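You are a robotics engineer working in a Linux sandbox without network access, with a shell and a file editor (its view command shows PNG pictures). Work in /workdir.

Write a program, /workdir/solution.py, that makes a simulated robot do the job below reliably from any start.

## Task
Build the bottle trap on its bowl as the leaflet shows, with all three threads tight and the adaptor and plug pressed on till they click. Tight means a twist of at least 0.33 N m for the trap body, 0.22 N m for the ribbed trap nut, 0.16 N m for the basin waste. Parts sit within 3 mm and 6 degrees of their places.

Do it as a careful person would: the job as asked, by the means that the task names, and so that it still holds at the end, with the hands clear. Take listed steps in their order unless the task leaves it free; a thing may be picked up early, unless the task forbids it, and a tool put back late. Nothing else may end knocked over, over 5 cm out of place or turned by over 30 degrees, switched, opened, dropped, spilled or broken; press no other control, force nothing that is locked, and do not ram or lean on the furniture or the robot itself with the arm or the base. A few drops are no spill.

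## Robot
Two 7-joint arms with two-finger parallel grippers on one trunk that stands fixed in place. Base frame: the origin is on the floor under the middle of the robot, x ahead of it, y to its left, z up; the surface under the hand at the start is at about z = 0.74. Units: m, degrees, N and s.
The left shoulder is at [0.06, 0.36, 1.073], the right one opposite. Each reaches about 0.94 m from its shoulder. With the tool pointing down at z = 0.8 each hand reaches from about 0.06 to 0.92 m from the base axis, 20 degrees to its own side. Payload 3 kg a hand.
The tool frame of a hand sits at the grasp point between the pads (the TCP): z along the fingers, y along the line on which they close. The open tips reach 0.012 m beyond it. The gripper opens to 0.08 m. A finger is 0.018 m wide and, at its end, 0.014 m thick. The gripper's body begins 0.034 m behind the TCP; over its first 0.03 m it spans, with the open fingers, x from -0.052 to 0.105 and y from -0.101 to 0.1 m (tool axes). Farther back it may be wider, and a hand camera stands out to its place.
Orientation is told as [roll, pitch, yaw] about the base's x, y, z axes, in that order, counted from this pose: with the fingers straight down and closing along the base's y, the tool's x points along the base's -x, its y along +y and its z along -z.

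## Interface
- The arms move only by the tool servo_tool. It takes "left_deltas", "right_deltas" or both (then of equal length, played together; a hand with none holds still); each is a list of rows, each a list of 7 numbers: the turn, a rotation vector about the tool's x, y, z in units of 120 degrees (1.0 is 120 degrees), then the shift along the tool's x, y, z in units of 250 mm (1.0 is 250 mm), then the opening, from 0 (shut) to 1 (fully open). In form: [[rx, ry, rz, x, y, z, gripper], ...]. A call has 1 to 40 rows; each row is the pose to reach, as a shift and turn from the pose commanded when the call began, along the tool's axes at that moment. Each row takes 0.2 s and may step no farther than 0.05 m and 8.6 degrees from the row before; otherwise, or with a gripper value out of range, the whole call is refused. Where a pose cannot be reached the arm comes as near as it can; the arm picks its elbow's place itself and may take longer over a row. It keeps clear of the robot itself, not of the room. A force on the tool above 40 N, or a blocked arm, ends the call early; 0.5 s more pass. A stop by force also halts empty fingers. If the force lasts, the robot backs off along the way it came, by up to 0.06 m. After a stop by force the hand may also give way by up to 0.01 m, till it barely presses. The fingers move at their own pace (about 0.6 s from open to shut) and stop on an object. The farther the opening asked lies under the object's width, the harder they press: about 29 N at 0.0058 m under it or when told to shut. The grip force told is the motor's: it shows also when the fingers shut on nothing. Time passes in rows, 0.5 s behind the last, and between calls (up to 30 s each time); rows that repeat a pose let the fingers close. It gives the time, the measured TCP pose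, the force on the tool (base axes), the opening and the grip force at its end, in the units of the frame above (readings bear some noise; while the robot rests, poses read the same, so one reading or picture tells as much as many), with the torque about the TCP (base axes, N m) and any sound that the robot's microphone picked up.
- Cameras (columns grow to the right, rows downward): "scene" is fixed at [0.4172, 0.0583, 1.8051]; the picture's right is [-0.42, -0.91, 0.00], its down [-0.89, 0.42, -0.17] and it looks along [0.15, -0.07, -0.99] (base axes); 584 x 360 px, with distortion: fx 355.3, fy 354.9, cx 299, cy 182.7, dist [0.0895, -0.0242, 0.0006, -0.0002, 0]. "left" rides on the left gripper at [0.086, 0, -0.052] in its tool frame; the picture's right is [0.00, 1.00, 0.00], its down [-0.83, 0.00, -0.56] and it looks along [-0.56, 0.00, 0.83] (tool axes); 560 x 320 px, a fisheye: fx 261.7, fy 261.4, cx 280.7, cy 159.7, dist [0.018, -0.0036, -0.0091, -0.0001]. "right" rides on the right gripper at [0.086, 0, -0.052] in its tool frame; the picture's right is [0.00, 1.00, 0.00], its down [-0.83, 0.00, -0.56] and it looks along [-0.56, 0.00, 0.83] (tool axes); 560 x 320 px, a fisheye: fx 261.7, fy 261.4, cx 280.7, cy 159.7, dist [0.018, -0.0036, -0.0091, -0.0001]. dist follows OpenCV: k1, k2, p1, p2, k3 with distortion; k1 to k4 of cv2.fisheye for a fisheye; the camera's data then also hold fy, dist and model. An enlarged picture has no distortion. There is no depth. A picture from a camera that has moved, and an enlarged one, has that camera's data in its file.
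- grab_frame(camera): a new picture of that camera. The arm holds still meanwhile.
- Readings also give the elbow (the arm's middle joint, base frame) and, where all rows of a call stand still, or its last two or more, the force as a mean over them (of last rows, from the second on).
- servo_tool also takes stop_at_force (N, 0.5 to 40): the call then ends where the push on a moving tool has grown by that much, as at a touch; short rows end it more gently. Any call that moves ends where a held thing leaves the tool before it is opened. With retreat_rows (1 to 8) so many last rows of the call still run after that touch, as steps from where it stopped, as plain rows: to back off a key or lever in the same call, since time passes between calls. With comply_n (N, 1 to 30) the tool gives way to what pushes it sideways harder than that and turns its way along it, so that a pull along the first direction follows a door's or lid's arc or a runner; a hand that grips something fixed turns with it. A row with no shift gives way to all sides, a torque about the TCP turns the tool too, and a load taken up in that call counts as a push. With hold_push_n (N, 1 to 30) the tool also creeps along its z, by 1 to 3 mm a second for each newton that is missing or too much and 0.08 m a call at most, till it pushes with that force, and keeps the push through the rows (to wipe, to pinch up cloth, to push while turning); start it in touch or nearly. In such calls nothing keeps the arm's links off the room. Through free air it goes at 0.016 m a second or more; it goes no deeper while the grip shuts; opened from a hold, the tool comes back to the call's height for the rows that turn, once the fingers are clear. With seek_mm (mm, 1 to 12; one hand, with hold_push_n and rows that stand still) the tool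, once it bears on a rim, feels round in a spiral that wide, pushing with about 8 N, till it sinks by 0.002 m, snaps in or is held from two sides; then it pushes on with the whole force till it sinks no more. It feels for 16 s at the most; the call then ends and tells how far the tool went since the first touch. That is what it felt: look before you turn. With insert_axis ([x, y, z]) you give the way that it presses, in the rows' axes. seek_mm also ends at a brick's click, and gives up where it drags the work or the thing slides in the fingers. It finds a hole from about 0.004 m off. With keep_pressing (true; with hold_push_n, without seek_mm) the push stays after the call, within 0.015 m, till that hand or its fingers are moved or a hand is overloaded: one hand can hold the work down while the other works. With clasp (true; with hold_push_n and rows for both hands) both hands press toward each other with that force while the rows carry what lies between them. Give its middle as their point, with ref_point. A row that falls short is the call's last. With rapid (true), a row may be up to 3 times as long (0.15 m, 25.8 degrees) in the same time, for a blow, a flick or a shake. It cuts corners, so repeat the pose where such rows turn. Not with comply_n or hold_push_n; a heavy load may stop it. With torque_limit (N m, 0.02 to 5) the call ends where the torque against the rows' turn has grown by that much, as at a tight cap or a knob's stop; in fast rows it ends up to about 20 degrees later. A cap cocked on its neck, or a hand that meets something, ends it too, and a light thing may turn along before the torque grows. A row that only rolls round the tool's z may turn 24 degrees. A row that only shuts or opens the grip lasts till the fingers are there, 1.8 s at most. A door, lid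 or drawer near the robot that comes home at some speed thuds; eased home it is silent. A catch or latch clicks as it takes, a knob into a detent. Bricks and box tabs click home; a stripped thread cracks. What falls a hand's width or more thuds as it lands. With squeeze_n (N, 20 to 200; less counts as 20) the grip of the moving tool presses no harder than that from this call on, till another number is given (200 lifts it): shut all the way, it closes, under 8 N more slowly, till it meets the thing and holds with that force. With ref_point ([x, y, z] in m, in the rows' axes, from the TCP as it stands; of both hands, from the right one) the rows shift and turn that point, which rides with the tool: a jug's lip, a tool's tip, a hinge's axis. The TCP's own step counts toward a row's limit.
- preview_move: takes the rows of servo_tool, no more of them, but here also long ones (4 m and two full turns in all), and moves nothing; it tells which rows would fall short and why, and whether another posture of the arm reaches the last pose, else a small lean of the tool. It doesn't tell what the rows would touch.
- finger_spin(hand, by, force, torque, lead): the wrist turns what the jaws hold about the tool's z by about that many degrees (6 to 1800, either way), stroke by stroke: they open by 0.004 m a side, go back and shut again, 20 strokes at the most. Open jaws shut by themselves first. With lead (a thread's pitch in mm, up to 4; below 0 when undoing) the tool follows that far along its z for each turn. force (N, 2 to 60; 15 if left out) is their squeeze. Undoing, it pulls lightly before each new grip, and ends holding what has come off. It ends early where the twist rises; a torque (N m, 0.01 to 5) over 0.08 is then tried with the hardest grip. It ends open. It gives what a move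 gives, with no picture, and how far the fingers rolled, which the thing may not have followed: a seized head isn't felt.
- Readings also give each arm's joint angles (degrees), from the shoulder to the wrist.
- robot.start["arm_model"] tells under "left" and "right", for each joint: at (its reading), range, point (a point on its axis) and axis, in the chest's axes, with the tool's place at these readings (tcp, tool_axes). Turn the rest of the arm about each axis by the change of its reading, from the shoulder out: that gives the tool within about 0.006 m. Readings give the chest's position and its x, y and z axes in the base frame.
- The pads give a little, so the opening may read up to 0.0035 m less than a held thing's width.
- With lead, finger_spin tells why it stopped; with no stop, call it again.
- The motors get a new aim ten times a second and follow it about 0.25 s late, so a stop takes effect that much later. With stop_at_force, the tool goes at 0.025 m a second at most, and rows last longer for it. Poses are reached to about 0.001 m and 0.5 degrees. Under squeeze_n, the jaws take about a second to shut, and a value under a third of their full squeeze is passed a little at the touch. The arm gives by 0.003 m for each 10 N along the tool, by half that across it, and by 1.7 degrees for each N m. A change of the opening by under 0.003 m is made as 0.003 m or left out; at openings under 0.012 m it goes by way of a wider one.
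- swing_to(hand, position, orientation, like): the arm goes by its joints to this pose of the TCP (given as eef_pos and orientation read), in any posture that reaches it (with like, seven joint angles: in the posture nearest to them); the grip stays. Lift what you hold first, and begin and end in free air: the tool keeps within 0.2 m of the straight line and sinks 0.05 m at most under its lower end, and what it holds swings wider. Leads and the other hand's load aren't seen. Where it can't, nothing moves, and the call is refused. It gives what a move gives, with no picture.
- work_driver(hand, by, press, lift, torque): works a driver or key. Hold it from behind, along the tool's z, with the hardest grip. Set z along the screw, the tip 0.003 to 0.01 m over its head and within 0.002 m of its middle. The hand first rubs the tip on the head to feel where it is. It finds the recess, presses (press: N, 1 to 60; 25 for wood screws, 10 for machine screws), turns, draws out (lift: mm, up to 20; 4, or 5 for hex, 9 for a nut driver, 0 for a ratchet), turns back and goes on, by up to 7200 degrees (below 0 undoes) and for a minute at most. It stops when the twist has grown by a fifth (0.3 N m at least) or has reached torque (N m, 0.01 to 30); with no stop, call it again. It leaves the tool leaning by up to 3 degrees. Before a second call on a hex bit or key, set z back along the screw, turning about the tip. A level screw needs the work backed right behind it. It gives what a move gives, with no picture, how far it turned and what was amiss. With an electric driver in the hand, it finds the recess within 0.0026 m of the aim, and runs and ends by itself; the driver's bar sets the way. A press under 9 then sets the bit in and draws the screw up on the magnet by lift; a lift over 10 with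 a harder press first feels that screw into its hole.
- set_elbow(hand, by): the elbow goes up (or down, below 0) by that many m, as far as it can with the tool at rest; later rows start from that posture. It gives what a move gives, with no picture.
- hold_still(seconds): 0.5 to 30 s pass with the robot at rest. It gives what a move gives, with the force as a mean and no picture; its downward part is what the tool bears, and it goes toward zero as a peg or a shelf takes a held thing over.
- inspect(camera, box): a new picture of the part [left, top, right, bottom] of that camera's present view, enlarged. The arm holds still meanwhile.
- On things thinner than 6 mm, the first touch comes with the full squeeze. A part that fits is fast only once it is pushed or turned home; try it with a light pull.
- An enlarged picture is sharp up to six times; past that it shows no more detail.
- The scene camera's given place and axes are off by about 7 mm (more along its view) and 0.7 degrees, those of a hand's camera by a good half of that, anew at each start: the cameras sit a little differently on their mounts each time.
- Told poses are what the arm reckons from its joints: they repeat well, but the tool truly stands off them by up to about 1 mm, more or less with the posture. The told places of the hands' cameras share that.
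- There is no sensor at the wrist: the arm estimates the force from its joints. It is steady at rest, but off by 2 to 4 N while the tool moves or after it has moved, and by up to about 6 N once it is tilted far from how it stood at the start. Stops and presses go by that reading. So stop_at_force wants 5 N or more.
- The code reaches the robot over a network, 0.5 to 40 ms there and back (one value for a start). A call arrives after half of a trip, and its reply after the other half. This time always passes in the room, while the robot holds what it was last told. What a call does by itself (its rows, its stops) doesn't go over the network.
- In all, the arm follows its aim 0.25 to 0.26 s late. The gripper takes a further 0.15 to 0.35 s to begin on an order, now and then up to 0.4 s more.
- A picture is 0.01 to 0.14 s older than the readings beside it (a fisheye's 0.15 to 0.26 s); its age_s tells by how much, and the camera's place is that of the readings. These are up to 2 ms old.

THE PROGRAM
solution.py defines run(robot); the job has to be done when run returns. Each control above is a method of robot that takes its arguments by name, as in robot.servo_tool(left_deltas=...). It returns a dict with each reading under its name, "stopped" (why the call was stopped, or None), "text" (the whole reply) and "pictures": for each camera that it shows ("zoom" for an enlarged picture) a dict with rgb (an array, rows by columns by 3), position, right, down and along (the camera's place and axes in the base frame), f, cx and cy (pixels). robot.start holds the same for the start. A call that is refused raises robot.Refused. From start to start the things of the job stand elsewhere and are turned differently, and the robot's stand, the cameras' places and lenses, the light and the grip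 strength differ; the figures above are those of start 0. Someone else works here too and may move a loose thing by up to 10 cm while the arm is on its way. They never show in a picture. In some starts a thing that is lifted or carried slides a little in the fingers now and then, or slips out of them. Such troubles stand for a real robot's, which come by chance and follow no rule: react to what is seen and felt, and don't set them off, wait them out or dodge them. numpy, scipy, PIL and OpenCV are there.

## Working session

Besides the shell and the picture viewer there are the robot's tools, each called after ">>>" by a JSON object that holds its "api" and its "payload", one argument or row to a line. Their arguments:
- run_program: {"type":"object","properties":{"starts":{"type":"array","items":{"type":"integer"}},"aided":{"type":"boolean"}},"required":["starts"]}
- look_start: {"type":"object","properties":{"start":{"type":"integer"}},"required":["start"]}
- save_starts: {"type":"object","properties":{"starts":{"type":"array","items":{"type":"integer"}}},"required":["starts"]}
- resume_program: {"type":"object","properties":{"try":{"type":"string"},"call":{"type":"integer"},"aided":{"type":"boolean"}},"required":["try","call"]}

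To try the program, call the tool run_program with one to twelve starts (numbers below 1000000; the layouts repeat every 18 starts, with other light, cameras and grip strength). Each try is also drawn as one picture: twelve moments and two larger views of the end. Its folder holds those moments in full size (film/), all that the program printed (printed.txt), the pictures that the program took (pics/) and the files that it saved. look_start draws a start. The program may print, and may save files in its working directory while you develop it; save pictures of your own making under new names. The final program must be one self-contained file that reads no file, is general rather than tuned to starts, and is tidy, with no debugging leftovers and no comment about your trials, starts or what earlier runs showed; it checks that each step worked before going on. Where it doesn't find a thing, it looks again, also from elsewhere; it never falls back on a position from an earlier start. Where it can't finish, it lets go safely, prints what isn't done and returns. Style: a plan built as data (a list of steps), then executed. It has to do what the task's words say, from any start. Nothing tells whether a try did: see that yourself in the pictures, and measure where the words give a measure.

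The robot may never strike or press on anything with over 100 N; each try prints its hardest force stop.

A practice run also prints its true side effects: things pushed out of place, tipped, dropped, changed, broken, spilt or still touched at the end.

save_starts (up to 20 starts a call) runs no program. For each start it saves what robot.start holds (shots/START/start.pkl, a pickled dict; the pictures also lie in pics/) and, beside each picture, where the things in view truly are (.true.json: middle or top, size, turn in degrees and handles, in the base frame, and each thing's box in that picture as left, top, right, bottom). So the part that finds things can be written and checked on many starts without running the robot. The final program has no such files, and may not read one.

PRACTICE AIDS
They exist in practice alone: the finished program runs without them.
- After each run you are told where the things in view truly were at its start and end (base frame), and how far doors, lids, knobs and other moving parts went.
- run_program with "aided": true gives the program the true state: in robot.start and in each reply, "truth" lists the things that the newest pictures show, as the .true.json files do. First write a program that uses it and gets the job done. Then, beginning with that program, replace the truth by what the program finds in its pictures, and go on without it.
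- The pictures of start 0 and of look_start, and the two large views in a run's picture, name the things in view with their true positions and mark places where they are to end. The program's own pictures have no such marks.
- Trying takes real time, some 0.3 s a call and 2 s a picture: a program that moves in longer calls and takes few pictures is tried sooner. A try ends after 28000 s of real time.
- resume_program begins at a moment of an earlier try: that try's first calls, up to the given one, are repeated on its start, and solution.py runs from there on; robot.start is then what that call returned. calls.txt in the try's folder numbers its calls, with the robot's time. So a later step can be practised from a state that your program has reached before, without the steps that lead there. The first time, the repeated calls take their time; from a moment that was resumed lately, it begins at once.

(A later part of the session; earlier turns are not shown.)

```bash
cd /workdir && cat src/c_vision.py
```

```text
# ---------------------------------------------------------------- seeing

def gradient(layers, blur):
    """Each pixel's slope in whichever layer is the steepest there."""
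    layers = cv2.GaussianBlur(layers, (0, 0), blur)
    slopes = np.stack([cv2.Sobel(layers, -1, 1, 0), cv2.Sobel(layers, -1, 0, 1)], -1)
    return np.take_along_axis(slopes, length(slopes).argmax(2)[..., None, None], 2)[:, :, 0]


class Picture:
    """A hand camera's picture, kept as distances to the nearest edge of each direction."""
    DIRECTIONS = 12

    def __init__(self, data, camera):
        self.camera, self.rgb = camera, data["rgb"]
        self.told = np.eye(4)
        self.told[:3] = np.c_[data["right"], data["down"], data["along"], data["position"]]
        self.focus, self.centre, self.fisheye = float(data["f"]), (float(data["cx"]), float(data["cy"])), data.get("dist")
        self.size = self.rgb.shape[1::-1]
        self.tints = cv2.blur(np.log(self.rgb + np.float32(5)) @ np.float32([[0.33, 1, 0], [0.33, -1, -1], [0.33, 0, 1]]), (3, 3))
        light = np.sqrt(self.rgb + np.float32(10)) @ np.float32([[0.33, 0.6], [0.33, 0], [0.33, -0.6]])
        fine, broad = (gradient(light, blur * (1 if self.fisheye is None else 0.6)) for blur in (1.2, 3.5))
        floor = max(0.3, 3 * np.percentile(length(fine), 30))
        crisp = length(fine) - length(broad) > floor / 2
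        dx, dy = np.moveaxis(np.int16(200 * fine), 2, 0).copy()
        self.edge = crisp & (cv2.Canny(dx, dy, 200 * floor, 320 * floor, L2gradient=True) > 0)
        self.direction = np.arctan2(dy, dx) / np.pi * self.DIRECTIONS
        self.distance = self.distances(self.edge)

    def distances(self, edge):
        layers, half = np.full((self.DIRECTIONS, *edge.shape), 255, np.uint8), self.DIRECTIONS / 2
        for k, layer in enumerate(layers):
            alike = edge & (np.abs((self.direction - k + half) % self.DIRECTIONS - half) < 1.2)
            layer[1:-1, 1:-1] = 4 * np.minimum(cv2.distanceTransform(np.uint8(~alike), cv2.DIST_L2, 3), 63)[1:-1, 1:-1]
        return layers

    def only(self, part, wood):
        """The picture with just the edges that border on the part's colour."""
        picture, coloured = copy(self), np.uint8(part.looks_like(self.tints - self.colour(wood)))
        picture.distance = self.distances(self.edge & (cv2.dilate(coloured, np.ones((7, 7))) > 0))
        return picture

    @property
    def pose(self):
        return self.told @ twist(self.camera.error)

    def project(self, points, offsets=None):
        """Columns and rows of these points; with offsets, one set for each."""
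        pose = self.pose
        local = np.float32(pose[:3, :3].T @ (np.atleast_2d(points) - pose[:3, 3]).T)
        if offsets is not None:
            local = local[:, None] + np.float32(offsets @ pose[:3, :3]).T[..., None]
        if self.fisheye is None:
            gain = self.focus / np.maximum(local[2], MM)
        else:
            aside = np.hypot(local[0], local[1]) + 1e-9
            angle = np.arctan2(aside, local[2])
            gain = self.focus * angle * np.polyval([*self.fisheye[::-1], 1], angle ** 2) / aside
        return local[0] * gain + self.centre[0], local[1] * gain + self.centre[1]

    def pixels(self, points):
        return np.stack(self.project(points), -1)

    def read(self, layers, u, v, layer=0):
        """The values of a stack of layers at these columns and rows."""
        u, v = (np.clip(x + 0.5, 0, size - 1).astype(np.int32) for x, size in zip((u, v), self.size))
        return layers.take((layer * self.size[1] + v) * self.size[0] + u)

    def shows(self, points, margin=0.0):
        pixels, margin = self.pixels(points), 2 + margin * self.scale(points)[..., None]
        return ((pixels > margin) & (pixels < np.subtract(self.size, 1) - margin)).all(-1)

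    def scale(self, points):
        """Pixels to a metre at these points."""
        return self.focus / length(points - self.pose[:3, 3])

    def normals(self, points, directions):
        """The picture's directions across these edges, and the layers that hold such edges."""
        normals = unit(self.pixels(points + 0.2 * MM * directions) - self.pixels(points))[:, ::-1] * (1, -1)
        angles = np.arctan2(normals[:, 1], normals[:, 0])
        return normals, np.int32(np.round(angles / np.pi * self.DIRECTIONS) % self.DIRECTIONS)

    def likeness(self, shape, pose, offsets, slack):
        """For each offset of the pose, the share of the shape's edges that the picture has too."""
        points, directions = shape.sketch(apply(inverse(pose), self.pose[:3, 3]))
        points, directions = apply(pose, points), directions @ pose[:3, :3].T
        gaps = self.read(self.distance, *self.project(points, offsets), self.normals(points, directions)[1])
        limit = min(250, int(4 + 4 * slack * self.scale(pose[:3, 3])))
        return 1 - np.minimum(gaps, limit).mean(1) / limit

    def colour(self, points):
        """The usual lightness, redness and blueness at those of the points that are in view, else all over."""
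        u, v = self.pixels(points)[self.shows(points)].round().astype(int).T
        return np.median(self.tints[v, u] if len(u) > 5 else self.tints[::8, ::8].reshape(-1, 3), 0)

    def pairs(self, shape, pose, covers, reach):
        """The shape's edge points in view, their normals, and the nearest edge pixel across each."""
        eye = self.pose[:3, 3]
        points, directions = shape.edges(apply(inverse(pose), eye))
        points, directions = apply(pose, points), directions @ pose[:3, :3].T
        seen = self.shows(points)
        for other, place in covers:
            seen[seen] = ~other.hides(apply(inverse(place), points[seen]), apply(inverse(place), eye))
        points, (normals, layers) = points[seen], self.normals(points[seen], directions[seen])
        steps = np.arange(0, 1.5 + reach * self.scale(pose[:3, 3]), 0.5)
        probes = np.round(self.pixels(points)[:, None] + normals[:, None] * np.c_[steps, -steps].reshape(-1, 1))
        hits = self.read(self.distance, probes[..., 0], probes[..., 1], layers[:, None]) == 0
        return points, normals, probes[np.arange(len(points)), hits.argmax(1)], hits.any(1)


@dataclass
class Camera:
    """How far a hand camera sits from its told place, as a twist in its own axes."""
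    error: np.ndarray


def firmness(shifts, turns, frame=np.eye(4)):
    """How hard a fit holds on to a pose that may be off by so many mm along, and degrees about, the frame's axes."""
    axes = np.kron(np.eye(2), frame[:3, :3])
    return axes * np.r_[np.full(3, shifts) * MM, np.radians(np.full(3, turns))] ** -2.0 @ axes.T


def fit(shape, pose, pictures, stiffness, covers=(), reaches=(2.5, 1.6, 1.0, 0.7)):
    """Move the shape till its edges lie on those of the pictures; gives the share that does, and the pose."""
    change, share = np.zeros(6), 0.0
    for reach in np.multiply(reaches, MM):
        middle = apply(pose, shape.middle)
        slopes, misses, count = [], [], 0
        for picture in pictures:
            points, normals, targets, matched = picture.pairs(shape, pose, covers, reach)
            count += len(points)
            points, normals, targets = points[matched], normals[matched], targets[matched]
            pixels, scale = picture.pixels(points), picture.scale(middle)
            pull = np.stack([((picture.pixels(points + 0.2 * MM * axis) - pixels) * normals).sum(1)
                             for axis in np.eye(3)], 1) / (0.2 * MM * scale)
            slopes.append(np.c_[pull, np.cross(points - middle, pull)])
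            misses.append(((targets - pixels) * normals).sum(1) / scale)
        slopes, misses = np.vstack(slopes), np.concatenate(misses)
        if len(misses) < 20:
            return 0.0, pose
        step = np.zeros(6)
        for _ in range(5):
            weights = (1 + ((misses - slopes @ step) / (0.6 * reach)) ** 2) ** -2 / MM ** 2
            step = np.linalg.solve(slopes.T * weights @ slopes + stiffness, slopes.T @ (weights * misses) - stiffness @ change)
        change += step
        pose = shift(*middle) @ twist(step) @ shift(*-middle) @ pose
        share = (np.abs(misses - slopes @ step) < 0.7 * reach).sum() / count
    return share, pose


def level(reach, step):
    """Level offsets of up to reach."""
    return lattice(*[span(-reach, reach, step)] * 2, [0])


def slide(shape, poses, picture, offsets, slack):
    """Each pose moved by the offset at which it best matches the picture, with that match."""
    scores = [picture.likeness(shape, pose, offsets, slack) for pose in poses]
    return [(score.max(), shift(*offsets[score.argmax()]) @ pose, picture) for score, pose in zip(scores, poses)]


def sound(shape, pose, picture, pictures, depth, step):
    """The pose moved along one picture's line of sight to where it best matches all of them."""
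    sight = unit(apply(pose, shape.middle) - picture.pose[:3, 3])
    offsets = (span(-depth, depth, step)[:, None, None] * sight + level(step / 2, step / 2)).reshape(-1, 3)
    scores = sum(other.likeness(shape, pose, offsets, step) for other in pictures)
    return shift(*offsets[scores.argmax()]) @ pose


def best_of(matches, count):
    return sorted(matches, key=lambda match: -match[0])[:count]


def depths(shape, pose, picture, reach):
    """The pose moved nearer and farther along the picture's line of sight."""
    sight = unit(apply(pose, shape.middle) - picture.pose[:3, 3])
    return [shift(*depth * sight) @ pose for depth in sorted(span(-reach, reach, 3 * MM), key=abs)]


def match(shape, guesses, picture, covers, offsets, stiffness):
    """The share and pose of the shape's best match in one close picture, from these guesses moved by these offsets.
    Of two matches that are about as good, the one nearer to the first guess wins."""
    starts = [pose for _, pose, _ in best_of(slide(shape, guesses, picture, offsets, 1.5 * MM), 6)]
    return max((fit(shape, pose, [picture], stiffness, covers) for pose in guesses[:1] + starts),
               key=lambda found: found[0] - min(0.1, 10 * length((found[1] - guesses[0])[:3, 3])))


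def hunt(part, stances, pictures, places, wood, taken):
    """Where a part may be round these places, away from those that are taken: shares and poses, the best first."""
    shape, starts, found = part.shape, [], []
    for place in places:
        views = [picture for picture in pictures if picture.shows(place, 0.02)]
        for picture in sorted(views, key=lambda view: -view.scale(place) * (1 + view.shows(place, 0.07)))[:2]:
            poses = [shift(*place) @ stance for stance in stances]
            starts += best_of(slide(shape, poses, picture, level(0.045, 3 * MM), 3 * MM), 4)
    starts = [start for start in starts if not taken(apply(start[1], shape.middle))]
    for _, pose, picture in best_of(starts, 6 if len(stances) == 1 else 14):
        views = [view for view in pictures if view is picture or view.shows(apply(pose, shape.middle), 0.025)]
        pose = fit(shape, sound(shape, pose, picture, views, 20 * MM, 2 * MM), views, firmness(8, 10), reaches=(4, 3, 2, 1.5))[1]
        shares = [0.0]
        for view in views:
            share, seen = fit(shape, pose, [view], firmness((1, 1, 0.3), 1), reaches=(2, 1.2, 1.0))
            if share > 0.3 and part.looks_like(view.colour(apply(seen, shape.skin)) - view.colour(wood)):
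                shares.append(share)
        shares.sort(reverse=True)
        found.append((np.mean(shares[:2]) if len(views) > 1 else 0.8 * shares[0], pose))
    found = best_of(found, len(found))
    middles = [apply(pose, shape.middle) for _, pose in found]
    return [find for k, find in enumerate(found) if all(length(middles[k] - middle) > 0.02 for middle in middles[:k])]


def find_board(pictures):
    """The share and pose of the board's best match in wide pictures."""
    guesses = [shift(0.63, 0, TABLE + 0.012) @ turn("z", bearing) for bearing in range(-12, 13, 3)]
    starts = [start for picture in pictures
              for start in best_of(slide(BOARD, guesses, picture, level(0.25, 7 * MM), 7 * MM), 2)]
    share, pose = best_of([fit(BOARD, pose, pictures, firmness((20, 20, 0.1), (0.01, 0.01, 3)), reaches=(10, 7, 5, 4))
                           for _, pose, _ in starts], 1)[0]
    return share, aligned(pose, shift(*pose[:2, 3], TABLE + 0.012))


def find_leaflet(pictures, board):
    """The leaflet's pose behind the board: where its sheet is the palest against what lies round it."""
    sheet = apply(LEAFLET.place, lattice([0], span(-0.2, 0.2, 0.04), span(0.005, 0.15, 0.03)))
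    sheet = sheet[(sheet[:, 2] < 0.01) | (np.abs(sheet[:, 1]) > 0.19)]
    around = sheet + np.where(sheet[:, 2:] < 0.01, [-0.015, 0, 0], np.sign(sheet) * [0, 0.02, 0])
    offsets = lattice(span(0.11, 0.3, 0.005), span(-0.3, 0.3, 0.005), [-0.012])
    matches = []
    for bearing in range(-9, 10, 3):
        pose = board @ turn("z", bearing)
        score = sum(sign * picture.read(np.log(picture.rgb[..., 2] + 20.0), *picture.project(apply(pose, points), offsets)).mean(1)
                    for picture in pictures for sign, points in ((1, sheet), (-1, around)))
        matches.append((score.max() / len(pictures), shift(*offsets[score.argmax()]) @ pose))
    return best_of(matches, 1)[0]


def calibrate(camera, sightings, height):
    """Find a camera's mount from where one fixed point seemed to be in its pictures; gives that point."""
    local = [apply(inverse(picture.pose), point) for picture, point in sightings]

    def misses(unknown):
        error, point = unknown[:6], unknown[6:]
        gaps = [apply(inverse(picture.told @ twist(error)), point) - seen
                for (picture, _), seen in zip(sightings, local)]
        return np.r_[np.ravel(gaps / (np.array([0.3, 0.3, 1.0]) * MM)), (point[2] - height) / MM,
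                     error / [6 * MM, 6 * MM, 15 * MM, 0.015, 0.015, 0.015]]

    solution = least_squares(misses, np.r_[camera.error, sightings[0][1]], loss="soft_l1", x_scale=MM).x
    camera.error = solution[:6]
    return solution[6:]
```

```bash
cd /workdir && cat src/d_arms.py src/e_bench.py
```

```text
# ---------------------------------------------------------------- the arms

LENS = np.array([0.086, 0, -0.052])
WIDEST = 0.08
HAND = np.vstack([Box(low, high, grain=8).skin for low, high in (
    ((-23, -101, -112), (23, 101, -34)), ((-54, -18, -84), (-23, 18, -46)), ((74, -18, -88), (113, 18, -48)),
    ((23, -18, -104), (85, 18, -72)), ((-40, -100, -160), (40, 100, -112)), ((-50, -50, -260), (50, 50, -112)))])


class Mishap(Exception):
    """Something did not go as meant; the step may try again."""


class Drop(Mishap):
    def __init__(self, name, pose):
        super().__init__(f"the {PARTS[name].title} slipped out of the fingers")
        self.name, self.pose = name, pose


@lru_cache(maxsize=None)
def fingers(millimetres):
    """The fingers at that opening, in the tool's frame."""
    half = millimetres / 2
    return Shape(*(Box((-width, half, low), (width, half + thick, high), place=turn("z", side))
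                   for side in (0, 180)
                   for width, thick, low, high in ((6, 12, 9, 12), (9, 15, -3, 9), (10, 20, -15, -3), (11, 26, -34, -15))))


def gripper(opening):
    return np.vstack([HAND, fingers(round(opening / MM)).skin])


class Linkage:
    """An arm's joints, to tell beforehand which poses it reaches and how easily."""
    SEEDS = np.radians([[0, 20, 0, 120, roll, 50, spin] for roll in (-100, 0, 100) for spin in (-150, -45, 60)])

    def __init__(self, model, chest):
        self.rest, (self.low, self.high) = np.radians(model["at"]), np.radians(model["range"]).T
        self.points, self.axes = apply(chest, np.array(model["point"])), unit(np.array(model["axis"])) @ chest[:3, :3].T
        self.tool = np.eye(4)
        self.tool[:3] = chest[:3] @ np.r_[np.c_[np.transpose(model["tool_axes"]), model["tcp"]], [[0, 0, 0, 1]]]

    def forward(self, joints):
        """For each posture the tool's pose, and each joint's place and axis."""
        turned, moved = np.tile(np.eye(3), (len(joints), 1, 1)), np.zeros((len(joints), 3))
        places, axes = [], []
        for point, axis, angles in zip(self.points, self.axes, (joints - self.rest).T):
            places.append(moved + turned @ point)
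            axes.append(turned @ axis)
            turned = turned @ Rotation.from_rotvec(angles[:, None] * axis).as_matrix()
            moved = places[-1] - turned @ point
        poses = np.tile(np.eye(4), (len(joints), 1, 1))
        poses[:, :3, :3], poses[:, :3, 3] = turned, moved
        return poses @ self.tool, np.stack(places, 1), np.stack(axes, 1)

    def solve(self, goals):
        """For each goal a posture with the elbow up, and its strain: infinite where there is none."""
        joints, goals = np.tile(self.SEEDS, (len(goals), 1)), np.repeat(goals, len(self.SEEDS), 0)
        for left in range(36, 0, -1):
            poses, places, axes = self.forward(joints)
            miss = np.c_[goals[:, :3, 3] - poses[:, :3, 3],
                         0.3 * Rotation.from_matrix(goals[:, :3, :3] @ poses[:, :3, :3].transpose(0, 2, 1)).as_rotvec()]
            slopes = np.concatenate([np.cross(axes, poses[:, None, :3, 3] - places), 0.3 * axes], 2)
            wish = 0.5 * (np.maximum(self.low + 0.3 - joints, 0) - np.maximum(joints - self.high + 0.3, 0))
            wish[:, 2] -= 0.3 * joints[:, 2]
            wish *= left > 5
            rest = (miss - (wish[:, None] @ slopes)[:, 0])[..., None]
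            step = wish + (slopes @ np.linalg.solve(slopes.transpose(0, 2, 1) @ slopes + 2e-4 * np.eye(6), rest))[..., 0]
            joints = np.clip(joints + step / np.maximum(1, np.abs(step).max(1, keepdims=True) / 0.4), self.low, self.high)
        room = np.degrees(np.minimum(joints - self.low, self.high - joints))
        stretch = length(places[:, 5] - places[:, 1])
        strain = (np.maximum(0, 40 - np.delete(room, 3, 1)).sum(1) / 20 + np.maximum(0, stretch - 0.64) / 0.04
                  + np.maximum(0, 0.45 - joints[:, 5]) * 5 + 0.3 * np.abs(joints[:, 4]) + np.abs(joints[:, 2]))
        strain[(length(miss) > MM) | (room.min(1) < 12) | (stretch > 0.712)] = np.inf
        best = strain.reshape(-1, len(self.SEEDS)).argmin(1) + np.arange(0, len(goals), len(self.SEEDS))
        return joints[best], strain[best]


@dataclass
class Load:
    """A part in the fingers: its pose in the tool's frame and the opening that it leaves."""
    name: str
    pose: np.ndarray
    width: float

    @property
    def pinched(self):
        return self.width < 0.01

    @property
    def opening(self):
        """The opening that lets it go."""
        return 0.012 if self.pinched else self.width + 0.016


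class Arm:
    """One arm's controls. pose is the measured pose of its tool, aim the commanded one."""

    def __init__(self, robot, side):
        self.robot, self.side, self.sign = robot, side, 1 if side == "left" else -1
        chest = shift(*robot.start["chest position"])
        chest[:3, :3] = np.transpose(robot.start["chest axes"])
        self.linkage = Linkage(robot.start["arm_model"][side], chest)
        self.camera, self.load, self.engaged = Camera(np.zeros(6)), None, False
        self.home = shift(0.36, 0.56 * self.sign, 1.15) @ turn("z", 30 * self.sign) @ DOWN
        self.read(robot.start)
        self.aim, self.opening = self.pose, min(self.width, WIDEST)

    def read(self, reply):
        self.pose = shift(*reply[f"{self.side}_eef_pos"]) @ turn("xyz", reply[f"{self.side}_orientation"]) @ DOWN
        self.joints, self.width = np.radians(reply[f"{self.side}_joint angles"]), reply[f"{self.side}_width"]
        self.twist = np.dot(reply[f"{self.side}_torque"], self.pose[:3, 2])

    def call(self, control, **arguments):
        try:
            reply = getattr(self.robot, control)(**arguments)
        except self.robot.Refused as refusal:
            raise Mishap(f"{control} was refused: {refusal}") from None
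        if f"{self.side}_eef_pos" in reply:
            self.read(reply)
        return reply

    def check_load(self, reply):
        if self.load and ("left the tool" in reply["text"] or self.width < 0.5 * self.load.width):
            load, self.load = self.load, None
            raise Drop(load.name, self.pose @ load.pose)

    def follow(self, poses, **options):
        """Play these poses as rows; gives the last reply."""
        for first in range(0, len(poses), 40):
            start, batch = self.aim, poses[first:first + 40]
            changes = [untwist(inverse(start) @ pose) for pose in batch]
            rows = [[*np.degrees(change[3:]) / 120, *change[:3] / 0.25, self.opening / WIDEST] for change in changes]
            reply = self.call("servo_tool", **{f"{self.side}_deltas": np.array(rows).tolist()}, **options)
            self.aim = batch[-1]
            if "on the row's line" in reply["text"]:
                way = unit(batch[-1][:3, 3] - start[:3, 3])
                self.aim = moved_to(self.aim, start[:3, 3] + way * np.dot(self.pose[:3, 3] - start[:3, 3], way))
            elif reply["stopped"] or "out of reach" in reply["text"]:
                self.aim = self.pose
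            self.check_load(reply)
            if self.aim is not batch[-1]:
                break
        return reply

    def rows_to(self, goal, step, start=None):
        start = self.aim if start is None else start
        distance, degrees = apart(start, goal)
        count = max(1, int(np.ceil(max(distance / step, degrees / 7))))
        return [between(start, goal, (k + 1) / count) for k in range(count)]

    def glide(self, poses):
        """Go through free air along these rows; tells whether the tool got there."""
        reply = self.follow(poses + poses[-1:])
        if reply["stopped"] and "reach" not in reply["stopped"]:
            raise Mishap(f"the {self.side} arm was stopped: {reply['stopped']}")
        if not near(self.pose, self.aim, MM, 0.7):
            self.aim = self.pose
        return near(self.pose, poses[-1], 5 * MM, 3)

    def move(self, goal, step=0.03):
        if not self.glide(self.rows_to(goal, step)):
            raise Mishap(f"the {self.side} arm fell short")

    def swing(self, goal, joints):
        orientation = Rotation.from_matrix((goal @ DOWN)[:3, :3]).as_euler("xyz", degrees=True)
        reply = self.call("swing_to", hand=self.side, position=goal[:3, 3].tolist(), orientation=orientation.tolist(),
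                          like=np.degrees(joints).tolist())
        self.aim = goal if near(self.pose, goal, MM, 0.7) else self.pose
        self.check_load(reply)

    def feel(self, goal, force=6, step=3 * MM):
        """Go straight toward the goal, slower at the end, till the tool meets that force; gives the reply."""
        last = between(goal, self.aim, min(1, 0.01 / max(apart(goal, self.aim)[0], MM)))
        return self.follow(self.rows_to(last, step) + self.rows_to(goal, min(step, 1.5 * MM), last), stop_at_force=force)

    def rise(self, height):
        self.move(raised(self.aim, height), 0.015)

    def set_jaws(self, opening, squeeze=200):
        if abs(opening - self.opening) > MM:
            self.opening, self.load = min(opening, WIDEST), None
            self.follow([self.aim] * (2 if opening else 3), squeeze_n=squeeze)

    def spin(self, **arguments):
        reply = self.call("finger_spin", hand=self.side, **arguments)
        self.aim, self.opening = self.pose, min(self.width, WIDEST)
        wound, eased = self.linkage.forward(self.joints * [[1] * 7, [1] * 6 + [0.85]])[0]
        self.move(self.aim @ inverse(wound) @ eased)
        return reply

    def mean_twist(self):
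        """The torque about the fingers' line while the tool rests."""
        twists = []
        for _ in range(3):
            self.call("hold_still", seconds=0.5)
            twists.append(self.twist)
        return np.mean(twists)

    def viewpoint(self, point, distance, yaw, lean, slant):
        """The pose, leaning outward, that has the point that far from the camera and slant degrees off the fingers."""
        x, y, _ = point - self.linkage.points[1]
        return (shift(*point) @ turn("z", np.degrees(np.arctan2(y, x))) @ turn("y", -lean) @ turn("z", yaw) @ DOWN
                @ shift(*(-LENS - distance * turn("y", -slant)[:3, 2])))

    def look(self, point, radius):
        """An enlarged picture of what lies within that radius of the point."""
        x, y, z = apply(inverse(self.pose @ shift(*LENS) @ turn("y", -34.3)), point)
        lens = self.robot.start["pictures"][self.side]
        size = np.array(lens["rgb"].shape[1::-1])
        centre = unit(np.array([y, -x])) * np.arctan2(np.hypot(x, y), z) * lens["f"] + (lens["cx"], lens["cy"])
        half = np.clip(lens["f"] * np.arctan(radius / length(np.array([x, y, z]))), 47, size[1] / 2 - 1)
        centre = np.clip(centre, half, size - half)
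        box = np.r_[centre - half, centre + half].astype(int).tolist()
        return Picture(self.call("inspect", camera=self.side, box=box)["pictures"]["zoom"], self.camera)

    def look_wide(self):
        return Picture(self.call("grab_frame", camera=self.side)["pictures"][self.side], self.camera)
# ---------------------------------------------------------------- the bench

class Relief:
    """The heights of all that stands on the table. What is clear of it can go straight up and down."""
    CELL, CORNER, SIZE = 2 * MM, (0.1, -0.9), (600, 900)

    def __init__(self, points, floor):
        self.heights, self.grown = np.full(self.SIZE, floor, np.float32), {}
        np.maximum.at(self.heights, self.cells(points), np.float32(points[:, 2]))

    def cells(self, points):
        return tuple(np.clip((points[..., k] - self.CORNER[k]) / self.CELL, 0, self.SIZE[k] - 1).astype(int) for k in (0, 1))

    def height(self, points, margin):
        """The greatest height within that margin of each point."""
        size = 2 * round(margin / self.CELL) + 1
        if size not in self.grown:
            self.grown[size] = cv2.dilate(self.heights, cv2.getStructuringElement(cv2.MORPH_ELLIPSE, (size, size)))
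        return self.grown[size][self.cells(points)]

    def clearance(self, poses, points, margin):
        """For each pose, how far these points of the tool could still sink."""
        clouds = (apply(pose, points) for pose in poses)
        return np.array([(cloud[:, 2] - self.height(cloud, margin)).min() for cloud in clouds])


class Bench:
    """Where all things stand. poses has the parts that are found and in no hand, and hints the places where
    the others were last known. stack names the parts that are mounted, clicked those that have snapped home."""

    def __init__(self):
        self.board = self.leaflet = None
        self.poses, self.hints, self.stack, self.clicked = {}, {}, {"bowl"}, set()

    def note(self, name, pose, straight=4):
        """Take down a loose part's pose. One within so many degrees of straight is set level on what is under it."""
        shape = PARTS[name].shape
        if min(tilt(pose), 180 - tilt(pose)) < straight:
            x, y, z = apply(pose, shape.middle)
            ground = self.ground(np.array([x, y, z])) + shape.height / 2
            middle = shift(x, y, ground if abs(ground - z) < 6 * MM else z) @ (DOWN if tilt(pose) > 90 else np.eye(4))
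            pose = aligned(pose, middle @ shift(*-shape.middle))
        self.poses[name] = pose

    def ground(self, point):
        """The height of the peg, the board or the table under a point."""
        local = apply(inverse(self.board), point)[:2]
        if any(length(local - peg.place[:2, 3]) < 0.012 for peg in PEGS):
            return self.board[2, 3] + 9 * MM
        return self.board[2, 3] if BOARD.solids[0].contains(np.r_[local, -MM]) else TABLE

    def mount(self, name):
        self.poses[name] = upright(self.poses[name], PARTS[name].shape.middle)
        self.stack.add(name)

    def lose(self, name, pose):
        self.poses.pop(name, None)
        self.stack.discard(name)
        self.hints[name] = moved_to(self.board, [*pose[:2, 3], self.board[2, 3]])

    def loose(self):
        return [name for name in self.poses if name not in self.stack]

    def middle(self, name):
        return apply(self.poses[name], PARTS[name].shape.middle)

    def skin(self, name):
        return apply(self.poses[name], PARTS[name].shape.skin)

    def top(self, names):
        return max([self.skin(name)[:, 2].max() for name in names], default=TABLE + 0.04)

    def height(self, name):
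        """How high a part's foot is above the bowl's, in mm."""
        return (self.poses[name] - self.board)[2, 3] / MM

    def seat(self, onto, height):
        """The level pose over a mounted part, that many mm above the bowl's foot."""
        return moved_to(self.board, [*self.poses[onto][:2, 3], self.board[2, 3] + height * MM])

    def on_trap(self, pose, reach=0.02):
        return pose is not None and length((pose - self.board)[:2, 3]) < reach

    def on_peg(self, name):
        return tilt(self.poses[name]) < 4 and self.ground(self.middle(name)) > self.board[2, 3]

    def covers(self, name, point):
        """The other parts that may hide some of what is at this point."""
        return [(PARTS[other].shape, pose) for other, pose in self.poses.items()
                if other != name and length((self.middle(other) - point)[:2]) < 0.12]

    def wood(self):
        return apply(self.board, lattice(span(-0.17, 0.1, 0.015), span(-0.41, 0.41, 0.015), [0]))

    def taken(self, point):
        """Whether the leaflet or a known part is at this point."""
        x, y, _ = apply(inverse(self.leaflet), point)
        return (x > 0 and abs(y) < 0.21) or any(length(self.middle(name) - point) < 0.025 for name in self.poses)

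    def relief(self, without=(), floor=TABLE, more=()):
        points = [self.skin(name) for name in self.poses if name not in without] + [np.zeros((1, 3)), *more]
        if self.board is not None:
            points += [apply(self.board, thing.skin) for thing in (BOARD, SOCKET, *PEGS)] + [apply(self.leaflet, LEAFLET.skin)]
        return Relief(np.vstack(points), floor)

    def free_spot(self, point):
        """A level pose on a bare stretch of the board, near the point and well off the bowl."""
        spots = lattice(span(-0.14, 0.05, 0.015), span(-0.36, 0.36, 0.015), [0])
        spots = apply(self.board, spots[length(spots) > 0.16])
        relief = self.relief()
        crowding = sum(relief.height(spots, margin) > self.board[2, 3] + MM for margin in (0.036, 0.05, 0.064))
        return shift(*spots[np.argmin(crowding + length(spots - point))])


@dataclass
class Grip:
    """A way to take a part: at a band (radius, height in mm), closing along the direction across, with the
    fingers leaning off the part's axis. A pinch takes a ring's wall, that many mm off its middle."""
    band: tuple
    across: np.ndarray
    lean: float = 0
    pinch: float = 0

    @property
    def opening(self):
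        return (14 if self.pinch else 2 * self.band[0] + 16) * MM

    def on(self, pose):
        """The tool's pose for a part at this pose."""
        axis, frame = pose[:3, 2], pose.copy()
        ahead = unit(np.cross(self.across, axis))
        frame[:3, :2] = np.c_[ahead, np.cross(axis, ahead)]
        frame = frame @ shift(0, self.pinch * MM, self.band[1] * MM)
        if self.pinch:
            frame = aligned(frame, shift(*frame[:3, 3]))
        return frame @ turn("y", self.lean) @ DOWN @ shift(0, 0, -4 * MM)

    def held(self):
        """The pose of a part that is held so, in the tool's frame."""
        return inverse(replace(self, across=np.eye(3)[1]).on(np.eye(4)))

    def suits(self, pose):
        """Whether it comes from above, closes across a lying part, and pinches a slanted ring at its high side."""
        slope, slant = self.across @ pose[:3, 2], length(pose[:2, 2])
        if self.pinch:
            return pose[2, 2] > 0.5 and np.sign(self.pinch) * slope < 1e-6 - 0.95 * slant
        return (slant < 0.6 or abs(slope) < 0.14) and tilt(self.on(pose)) > 110

    def awkwardness(self, pose):
        return (min(abs(self.lean), 180 - abs(self.lean)) ** 2 + (180 - tilt(self.on(pose))) ** 2) / 500
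```

```bash
cd /workdir && sed -n 1,290p src/f_job.py
```

```text
# ---------------------------------------------------------------- getting about and finding things

HEADINGS = [turn("z", bearing)[:3, 1] for bearing in range(0, 360, 15)]
HOVER = 0.07
SURE = 0.5


class Scout:
    """Moves the arms over the bench and keeps the bench up to date with what their cameras see."""

    def __init__(self, robot):
        self.arms, self.bench = [Arm(robot, "left"), Arm(robot, "right")], Bench()
        self.chance, self.setbacks = np.random.default_rng(0), 0

    def other(self, arm):
        return self.arms[arm is self.arms[0]]

    def nearest(self, point):
        return min(self.arms, key=lambda arm: length(arm.linkage.points[1] - point) + arm.engaged)

    def cruise(self, arm, goal):
        """Go up, over all that is in the way, and down to the goal, turning as the joints allow."""
        (joints,), (strain,) = arm.linkage.solve([goal])
        if np.isinf(strain):
            raise Mishap(f"the {arm.side} arm can't reach there")
        count = 2 + int(max(apart(arm.aim, goal)[0] / 0.03, np.abs(joints - arm.joints).max() / 0.1))
        poses = arm.linkage.forward(np.linspace(arm.joints, joints, count))[0]
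        poses[:, :3, 3] = np.linspace(arm.aim[:3, 3], goal[:3, 3], count)
        poses[0], poses[-1] = arm.aim, goal
        points, other = [gripper(arm.width)], self.other(arm)
        if arm.load:
            points.append(apply(arm.load.pose, PARTS[arm.load.name].shape.skin))
        relief = self.bench.relief(floor=self.bench.top(self.bench.loose()),
                                   more=[apply(other.pose, gripper(other.width))] * other.engaged)
        lacking = 0.015 - relief.clearance(poses, np.vstack(points), 0.02)
        rows_apart = np.abs(np.arange(count) - np.arange(count)[:, None])
        lifts = np.maximum(lacking - 0.02 * np.maximum(rows_apart - 1, 0), 0).max(1)
        rows = [arm.aim]
        for pose in [*map(raised, poses, lifts), goal]:
            rows += arm.rows_to(pose, 0.04, rows[-1])
        if not arm.glide(rows[1:]):
            arm.glide(arm.rows_to(raised(arm.aim, 0.06), 0.02))
            arm.swing(raised(goal, lifts.max() + 0.06), joints)
            arm.move(goal)

    def park(self, arm):
        if not arm.engaged and not near(arm.pose, arm.home, 0.02, 10):
            self.cruise(arm, arm.home)

    def travel(self, arm, goal):
        self.park(self.other(arm))
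        self.cruise(arm, goal)

    def rate(self, arm, poses, opening, meant=(), leeway=0.0, approach=UP * HOVER):
        """The cost of each pose: infinite where the hand meets something or the arm can't go.

        The hand may come close to the parts that are meant, and sink into things by leeway."""
        poses, points, others = np.array(poses), gripper(opening), self.bench.relief(meant)
        room = np.minimum(self.bench.relief().clearance(poses, points, 2 * MM), others.clearance(poses, points, 6 * MM))
        free, costs = room + leeway > 1.5 * MM, np.full(len(poses), np.inf)
        if free.any():
            poses = poses[free]
            strains = arm.linkage.solve(np.r_[poses, shift(*approach) @ poses])[1].reshape(2, -1)
            costs[free] = (strains.mean(0) + 2 * (others.clearance(poses, points, 16 * MM) + leeway < 0)
                           + [apart(arm.pose, pose)[1] / 200 for pose in poses]
                           + self.setbacks * self.chance.random(len(poses)))
        return costs

    def face(self, arm, point, distance, yaws=range(-180, 180, 30), leans=(0, 15, 30, 45), slant=34):
        """Bring the arm's camera to that distance from the point; tells whether it could."""
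        for lean in leans:
            poses = [arm.viewpoint(point, distance, yaw, lean, slant) for yaw in yaws]
            costs = self.rate(arm, poses, arm.width, leeway=-0.01, approach=UP * 0.01)
            if np.isfinite(costs.min()):
                self.travel(arm, poses[costs.argmin()])
                return True
        return False

    def covers(self, name, point):
        """All that may hide the named part at this point: other parts, fingers and what they hold."""
        covers = self.bench.covers(name, point)
        for arm in self.arms:
            if length(arm.pose[:3, 3] - point) < 0.2:
                covers.append((fingers(round(arm.width / MM)), arm.pose))
                if arm.load and arm.load.name != name:
                    covers.append((PARTS[arm.load.name].shape, arm.pose @ arm.load.pose))
        return covers

    def recognise(self, name, guesses, picture, offsets, stiffness):
        """The share and pose of a part's best match in a close picture. A ring must be of its colour."""
        part = PARTS[name]
        picture = picture.only(part, self.bench.wood()) if part.wall else picture
        return match(part.shape, guesses, picture, self.covers(name, guesses[0][:3, 3]), offsets, stiffness)

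    def spot(self, arm, name, known, reach):
        """Look at a part from close by; gives its pose, or None if it isn't within reach of the known one."""
        shape = PARTS[name].shape
        picture = arm.look(apply(known, shape.middle), shape.radius + reach + 8 * MM)
        share, pose = self.recognise(name, depths(shape, known, picture, reach), picture, level(reach, 1.5 * MM), firmness(4, 6))
        return pose if share > SURE else None

    def look_again(self, arm, name):
        """Bring a loose part's pose up to date; tells whether it is about where it was."""
        bench, known = self.bench, self.bench.poses[name]
        pose = self.spot(arm, name, known, 0.012)
        if pose is None:
            bench.lose(name, known)
            return False
        bench.note(name, pose)
        return near(known, bench.poses[name], 0.012, 12)

    def confirm(self, name):
        middle = self.bench.middle(name)
        if self.face(self.nearest(middle), middle, 0.14 + PARTS[name].shape.radius):
            self.look_again(self.nearest(middle), name)

    def find_bench(self):
        """Find the board and the leaflet from high above."""
        pictures = []
        for ahead, aside in ((0.45, 0.28), (0.55, 0.2), (0.38, 0.36)):
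            for arm in self.arms:
                self.cruise(arm, shift(ahead, aside * arm.sign, 1.15) @ turn("y", 10) @ DOWN)
                pictures.append(arm.look_wide())
            share, board = find_board(pictures)
            if share > 0.35:
                self.bench.board, self.bench.leaflet = board, find_leaflet(pictures, board)[1]
                self.bench.poses["bowl"] = board
                return
        raise Mishap("the board is not in sight")

    def calibrate(self, arm):
        """Find how the arm's camera sits, and the bowl, from views of the bowl from several sides."""
        bench, shape, mark = self.bench, PARTS["bowl"].shape, UP * 0.045
        views = ((0.3, 0, (0, 15, 30), 18), (0.19, -80, (0, 15, 30), 34), (0.19, -40, (30, 45), 34),
                 (0.17, 0, (0, 15, 30), 40), (0.19, 40, (20, 35), 28), (0.19, 80, (0, 15, 30), 34))
        pictures = [arm.look(apply(bench.board, mark), 0.055) for distance, yaw, leans, slant in views
                    if self.face(arm, apply(bench.board, mark), distance, [yaw], leans, slant)]
        for reach in (0.018, 0.006):
            matches = [(picture, *match(shape, depths(shape, bench.board, picture, reach), picture, [],
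                                        level(reach, 1.5 * MM), firmness(5, 1))) for picture in pictures]
            sightings = [(picture, apply(pose, mark)) for picture, share, pose in matches if share > SURE]
            if len(sightings) < 3:
                self.find_bench()
                raise Mishap("the bowl is not in sight")
            point = calibrate(arm.camera, sightings, apply(bench.board, mark)[2])
            bench.board = bench.poses["bowl"] = moved_to(bench.board, [*point[:2], bench.board[2, 3]])

    def scan(self, names, aims, distance, yaws, places):
        """Take pictures of the aims and hunt for these parts in them; gives those that are still missing."""
        bench, pictures = self.bench, []
        for aim in aims:
            arm = self.nearest(aim)
            pictures += [arm.look(aim, 0.48 * distance) for yaw in yaws if self.face(arm, aim, distance, [yaw], slant=26)]
        for upset in (False, True):
            for name in [name for name in names if name not in bench.poses]:
                part = PARTS[name]
                stances = [pose for pose in part.shape.resting([22, 158] * upset)
                           if (upset or (tilt(pose) < 1 if part.shape.round else 80 < tilt(pose) < 100))
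                           and (part.foot or tilt(pose) < 91)]
                for share, pose in hunt(part, stances, pictures, places, bench.wood(), bench.taken)[:2]:
                    if share > 0.3 and name not in bench.poses:
                        bench.note(name, pose, 8)
                        if share < 0.55 or tilt(pose) > 8:
                            self.confirm(name)
        return [name for name in names if name not in bench.poses]

    def scan_bench(self, names, yaw):
        aims = apply(self.bench.board, lattice([-0.05], [0.52, 0.32, 0.11, -0.11, -0.32, -0.52], [0]))
        places = apply(self.bench.board, lattice(span(-0.27, 0.27, 0.09), span(-0.54, 0.54, 0.09), [0]))
        return self.scan(names, aims, 0.45, [yaw], places)

    def search(self, name):
        """Look for a part where it was last known, then everywhere from several sides."""
        hint = self.bench.hints.get(name)
        if hint is not None and not self.scan([name], [hint[:3, 3]], 0.33, [-40, 40],
                                              apply(hint, lattice(*[span(-0.135, 0.135, 0.09)] * 2, [0]))):
            return
        if all(self.scan_bench([name], yaw) for yaw in self.chance.permutation([-45, 0, 45])):
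            raise Mishap(f"the {PARTS[name].title} is not in sight")

    def survey(self):
        self.find_bench()
        for arm in self.arms[::-1]:
            self.calibrate(arm)
        missing = self.scan_bench([name for name in PARTS if name not in self.bench.poses], 0)
        if missing:
            self.scan_bench(missing, 45)


# ---------------------------------------------------------------- handling the parts

class Fitter(Scout):
    """Picks parts up, sets them down and fastens them."""

    def grips(self, name, flipping):
        """The ways to take a loose part, the handiest first, each with the pose that it goes by."""
        part, pose = PARTS[name], self.bench.poses[name]
        poses = [pose] if part.foot else [pose, pose @ shift(*2 * part.shape.middle) @ DOWN]
        if part.wall and not (part.top and tilt(pose) < 4):
            kinds = [((0, 5), lean, side * part.wall) for lean in (0, 15, 30) for side in (1, -1)]
        elif flipping:
            kinds = [(part.foot, lean, 0) for lean in (180, 165, -165, 150, -150, 135, -135)]
        else:
            kinds = [(part.top, lean, 0) for lean in ((0, 15, 30) if part.wall else range(-90, 91, 15))]
        ways = [(Grip(band, across, lean, pinch), pose) for pose in poses for across in HEADINGS for band, lean, pinch in kinds]
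        return sorted([way for way in ways if Grip.suits(*way)], key=lambda way: Grip.awkwardness(*way))

    def keyed(self, name, seat):
        """Whether it matters which way a part points on this seat."""
        return not PARTS[name].shape.round and self.bench.on_trap(seat)

    def placings(self, arm, name, held, seat, opening):
        """The cost and the tool's pose of the best way to set a held part on its seat."""
        pinched = opening < 0.02
        if pinched:
            seat = moved_to(seat, [*seat[:2, 3], self.bench.relief().height(seat[:3, 3], 0.026) - 3 * MM])
        poses = [seat @ turn("z", bearing) @ inverse(held) for bearing in range(0, 360, 360 if self.keyed(name, seat) else 15)]
        costs = self.rate(arm, poses, opening, self.bench.stack, 0.01 * pinched, UP * 0.09)
        return costs.min(), poses[costs.argmin()]

    def choose(self, name, seat):
        """The arm and grip that best take a part to its seat, or with no seat to the other hand; None if none do."""
        ways, onward = self.grips(name, seat is None), {}
        for first in range(0, len(ways), 72):
            batch, choices = ways[first:first + 72], []
            for arm in self.arms:
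                costs = self.rate(arm, [grip.on(pose) for grip, pose in batch], batch[0][0].opening, [name],
                                  0.01 * bool(batch[0][0].pinch))
                for cost, (grip, pose) in zip(costs, batch):
                    kind = arm.side, grip.lean, grip.pinch, self.keyed(name, seat) and tuple(grip.across)
                    if np.isfinite(cost) and seat is not None and kind not in onward:
                        onward[kind] = self.placings(arm, name, inverse(grip.on(pose)) @ pose if kind[3] else grip.held(),
                                                     seat, grip.opening)[0]
                    choices.append((cost + onward.get(kind, 0) + grip.awkwardness(pose), arm, grip, pose))
            cost, arm, grip, pose = min(choices, key=lambda choice: choice[0])
            if np.isfinite(cost):
                self.bench.poses[name] = pose
                return arm, grip
        return None

    def lever(self, arm, name, grip):
        """Tip a ring that hugs its peg, so that the wall to be pinched stands clear."""
        pose, side = self.bench.poses[name], np.sign(grip.pinch)
        radius = PARTS[name].shape.solids[0].section[:, 0].mean()
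        self.straddle(arm, name, pose, Grip((25, 5), grip.across))
        arm.set_jaws(2 * radius + MM)
        hinge = moved_to(arm.aim @ DOWN, pose[:3, 3] - side * radius * grip.across)
        tipping = hinge @ turn("x", 6 * side) @ inverse(hinge)
        slip = shift(*-3 * MM * side * grip.across)
        arm.follow([tipping @ arm.aim, slip @ tipping @ arm.aim])
        arm.set_jaws(0.066)
        self.bench.poses[name] = slip @ hinge @ turn("x", 9 * side) @ inverse(hinge) @ pose
        arm.rise(0.025)
        arm.move(raised(grip.on(self.bench.poses[name]), HOVER))

    def straddle(self, arm, name, pose, grip):
        """From above, lower the open fingers round a part at this pose, or till they stand on what it lies on."""
        goal = grip.on(pose)
        arm.set_jaws(grip.opening)
        arm.move(raised(goal, 0.045))
        for _ in range(2):
            reply = arm.feel(goal, 5 if grip.pinch else 7)
            if arm.pose[2, 3] - goal[2, 3] < (9 if PARTS[name].wall else 2.5) * MM:
                if PARTS[name].wall and reply["stopped"]:
                    arm.follow([raised(arm.aim, -MM)])
                return
        arm.rise(0.05)
        raise Mishap(f"the fingers met something on their way to the {PARTS[name].title}")

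    def clasp(self, arm, name, grip):
        """Shut the fingers on a part and check their width."""
        arm.set_jaws(0, 20 if PARTS[name].wall else 200)
        low, high = (1.5, 8) if grip.pinch else (2 * grip.band[0] - 5, 2 * grip.band[0] + 3)
        if not low * MM < arm.width < high * MM:
            arm.set_jaws(grip.opening)
            raise Mishap(f"the fingers missed the {PARTS[name].title}")

    def pick(self, name, seat):
        """Take a part so that it can go to its seat; gives the arm, or None where there is no such grip."""
        bench = self.bench
        for _ in range(4):
            if name not in bench.poses:
                self.search(name)
            choice = self.choose(name, seat)
            if choice is None:
                return None
            arm, grip = choice
            self.travel(arm, raised(grip.on(bench.poses[name]), HOVER))
            arm.set_jaws(0.066 if grip.pinch else grip.opening)
            if not self.look_again(arm, name):
```

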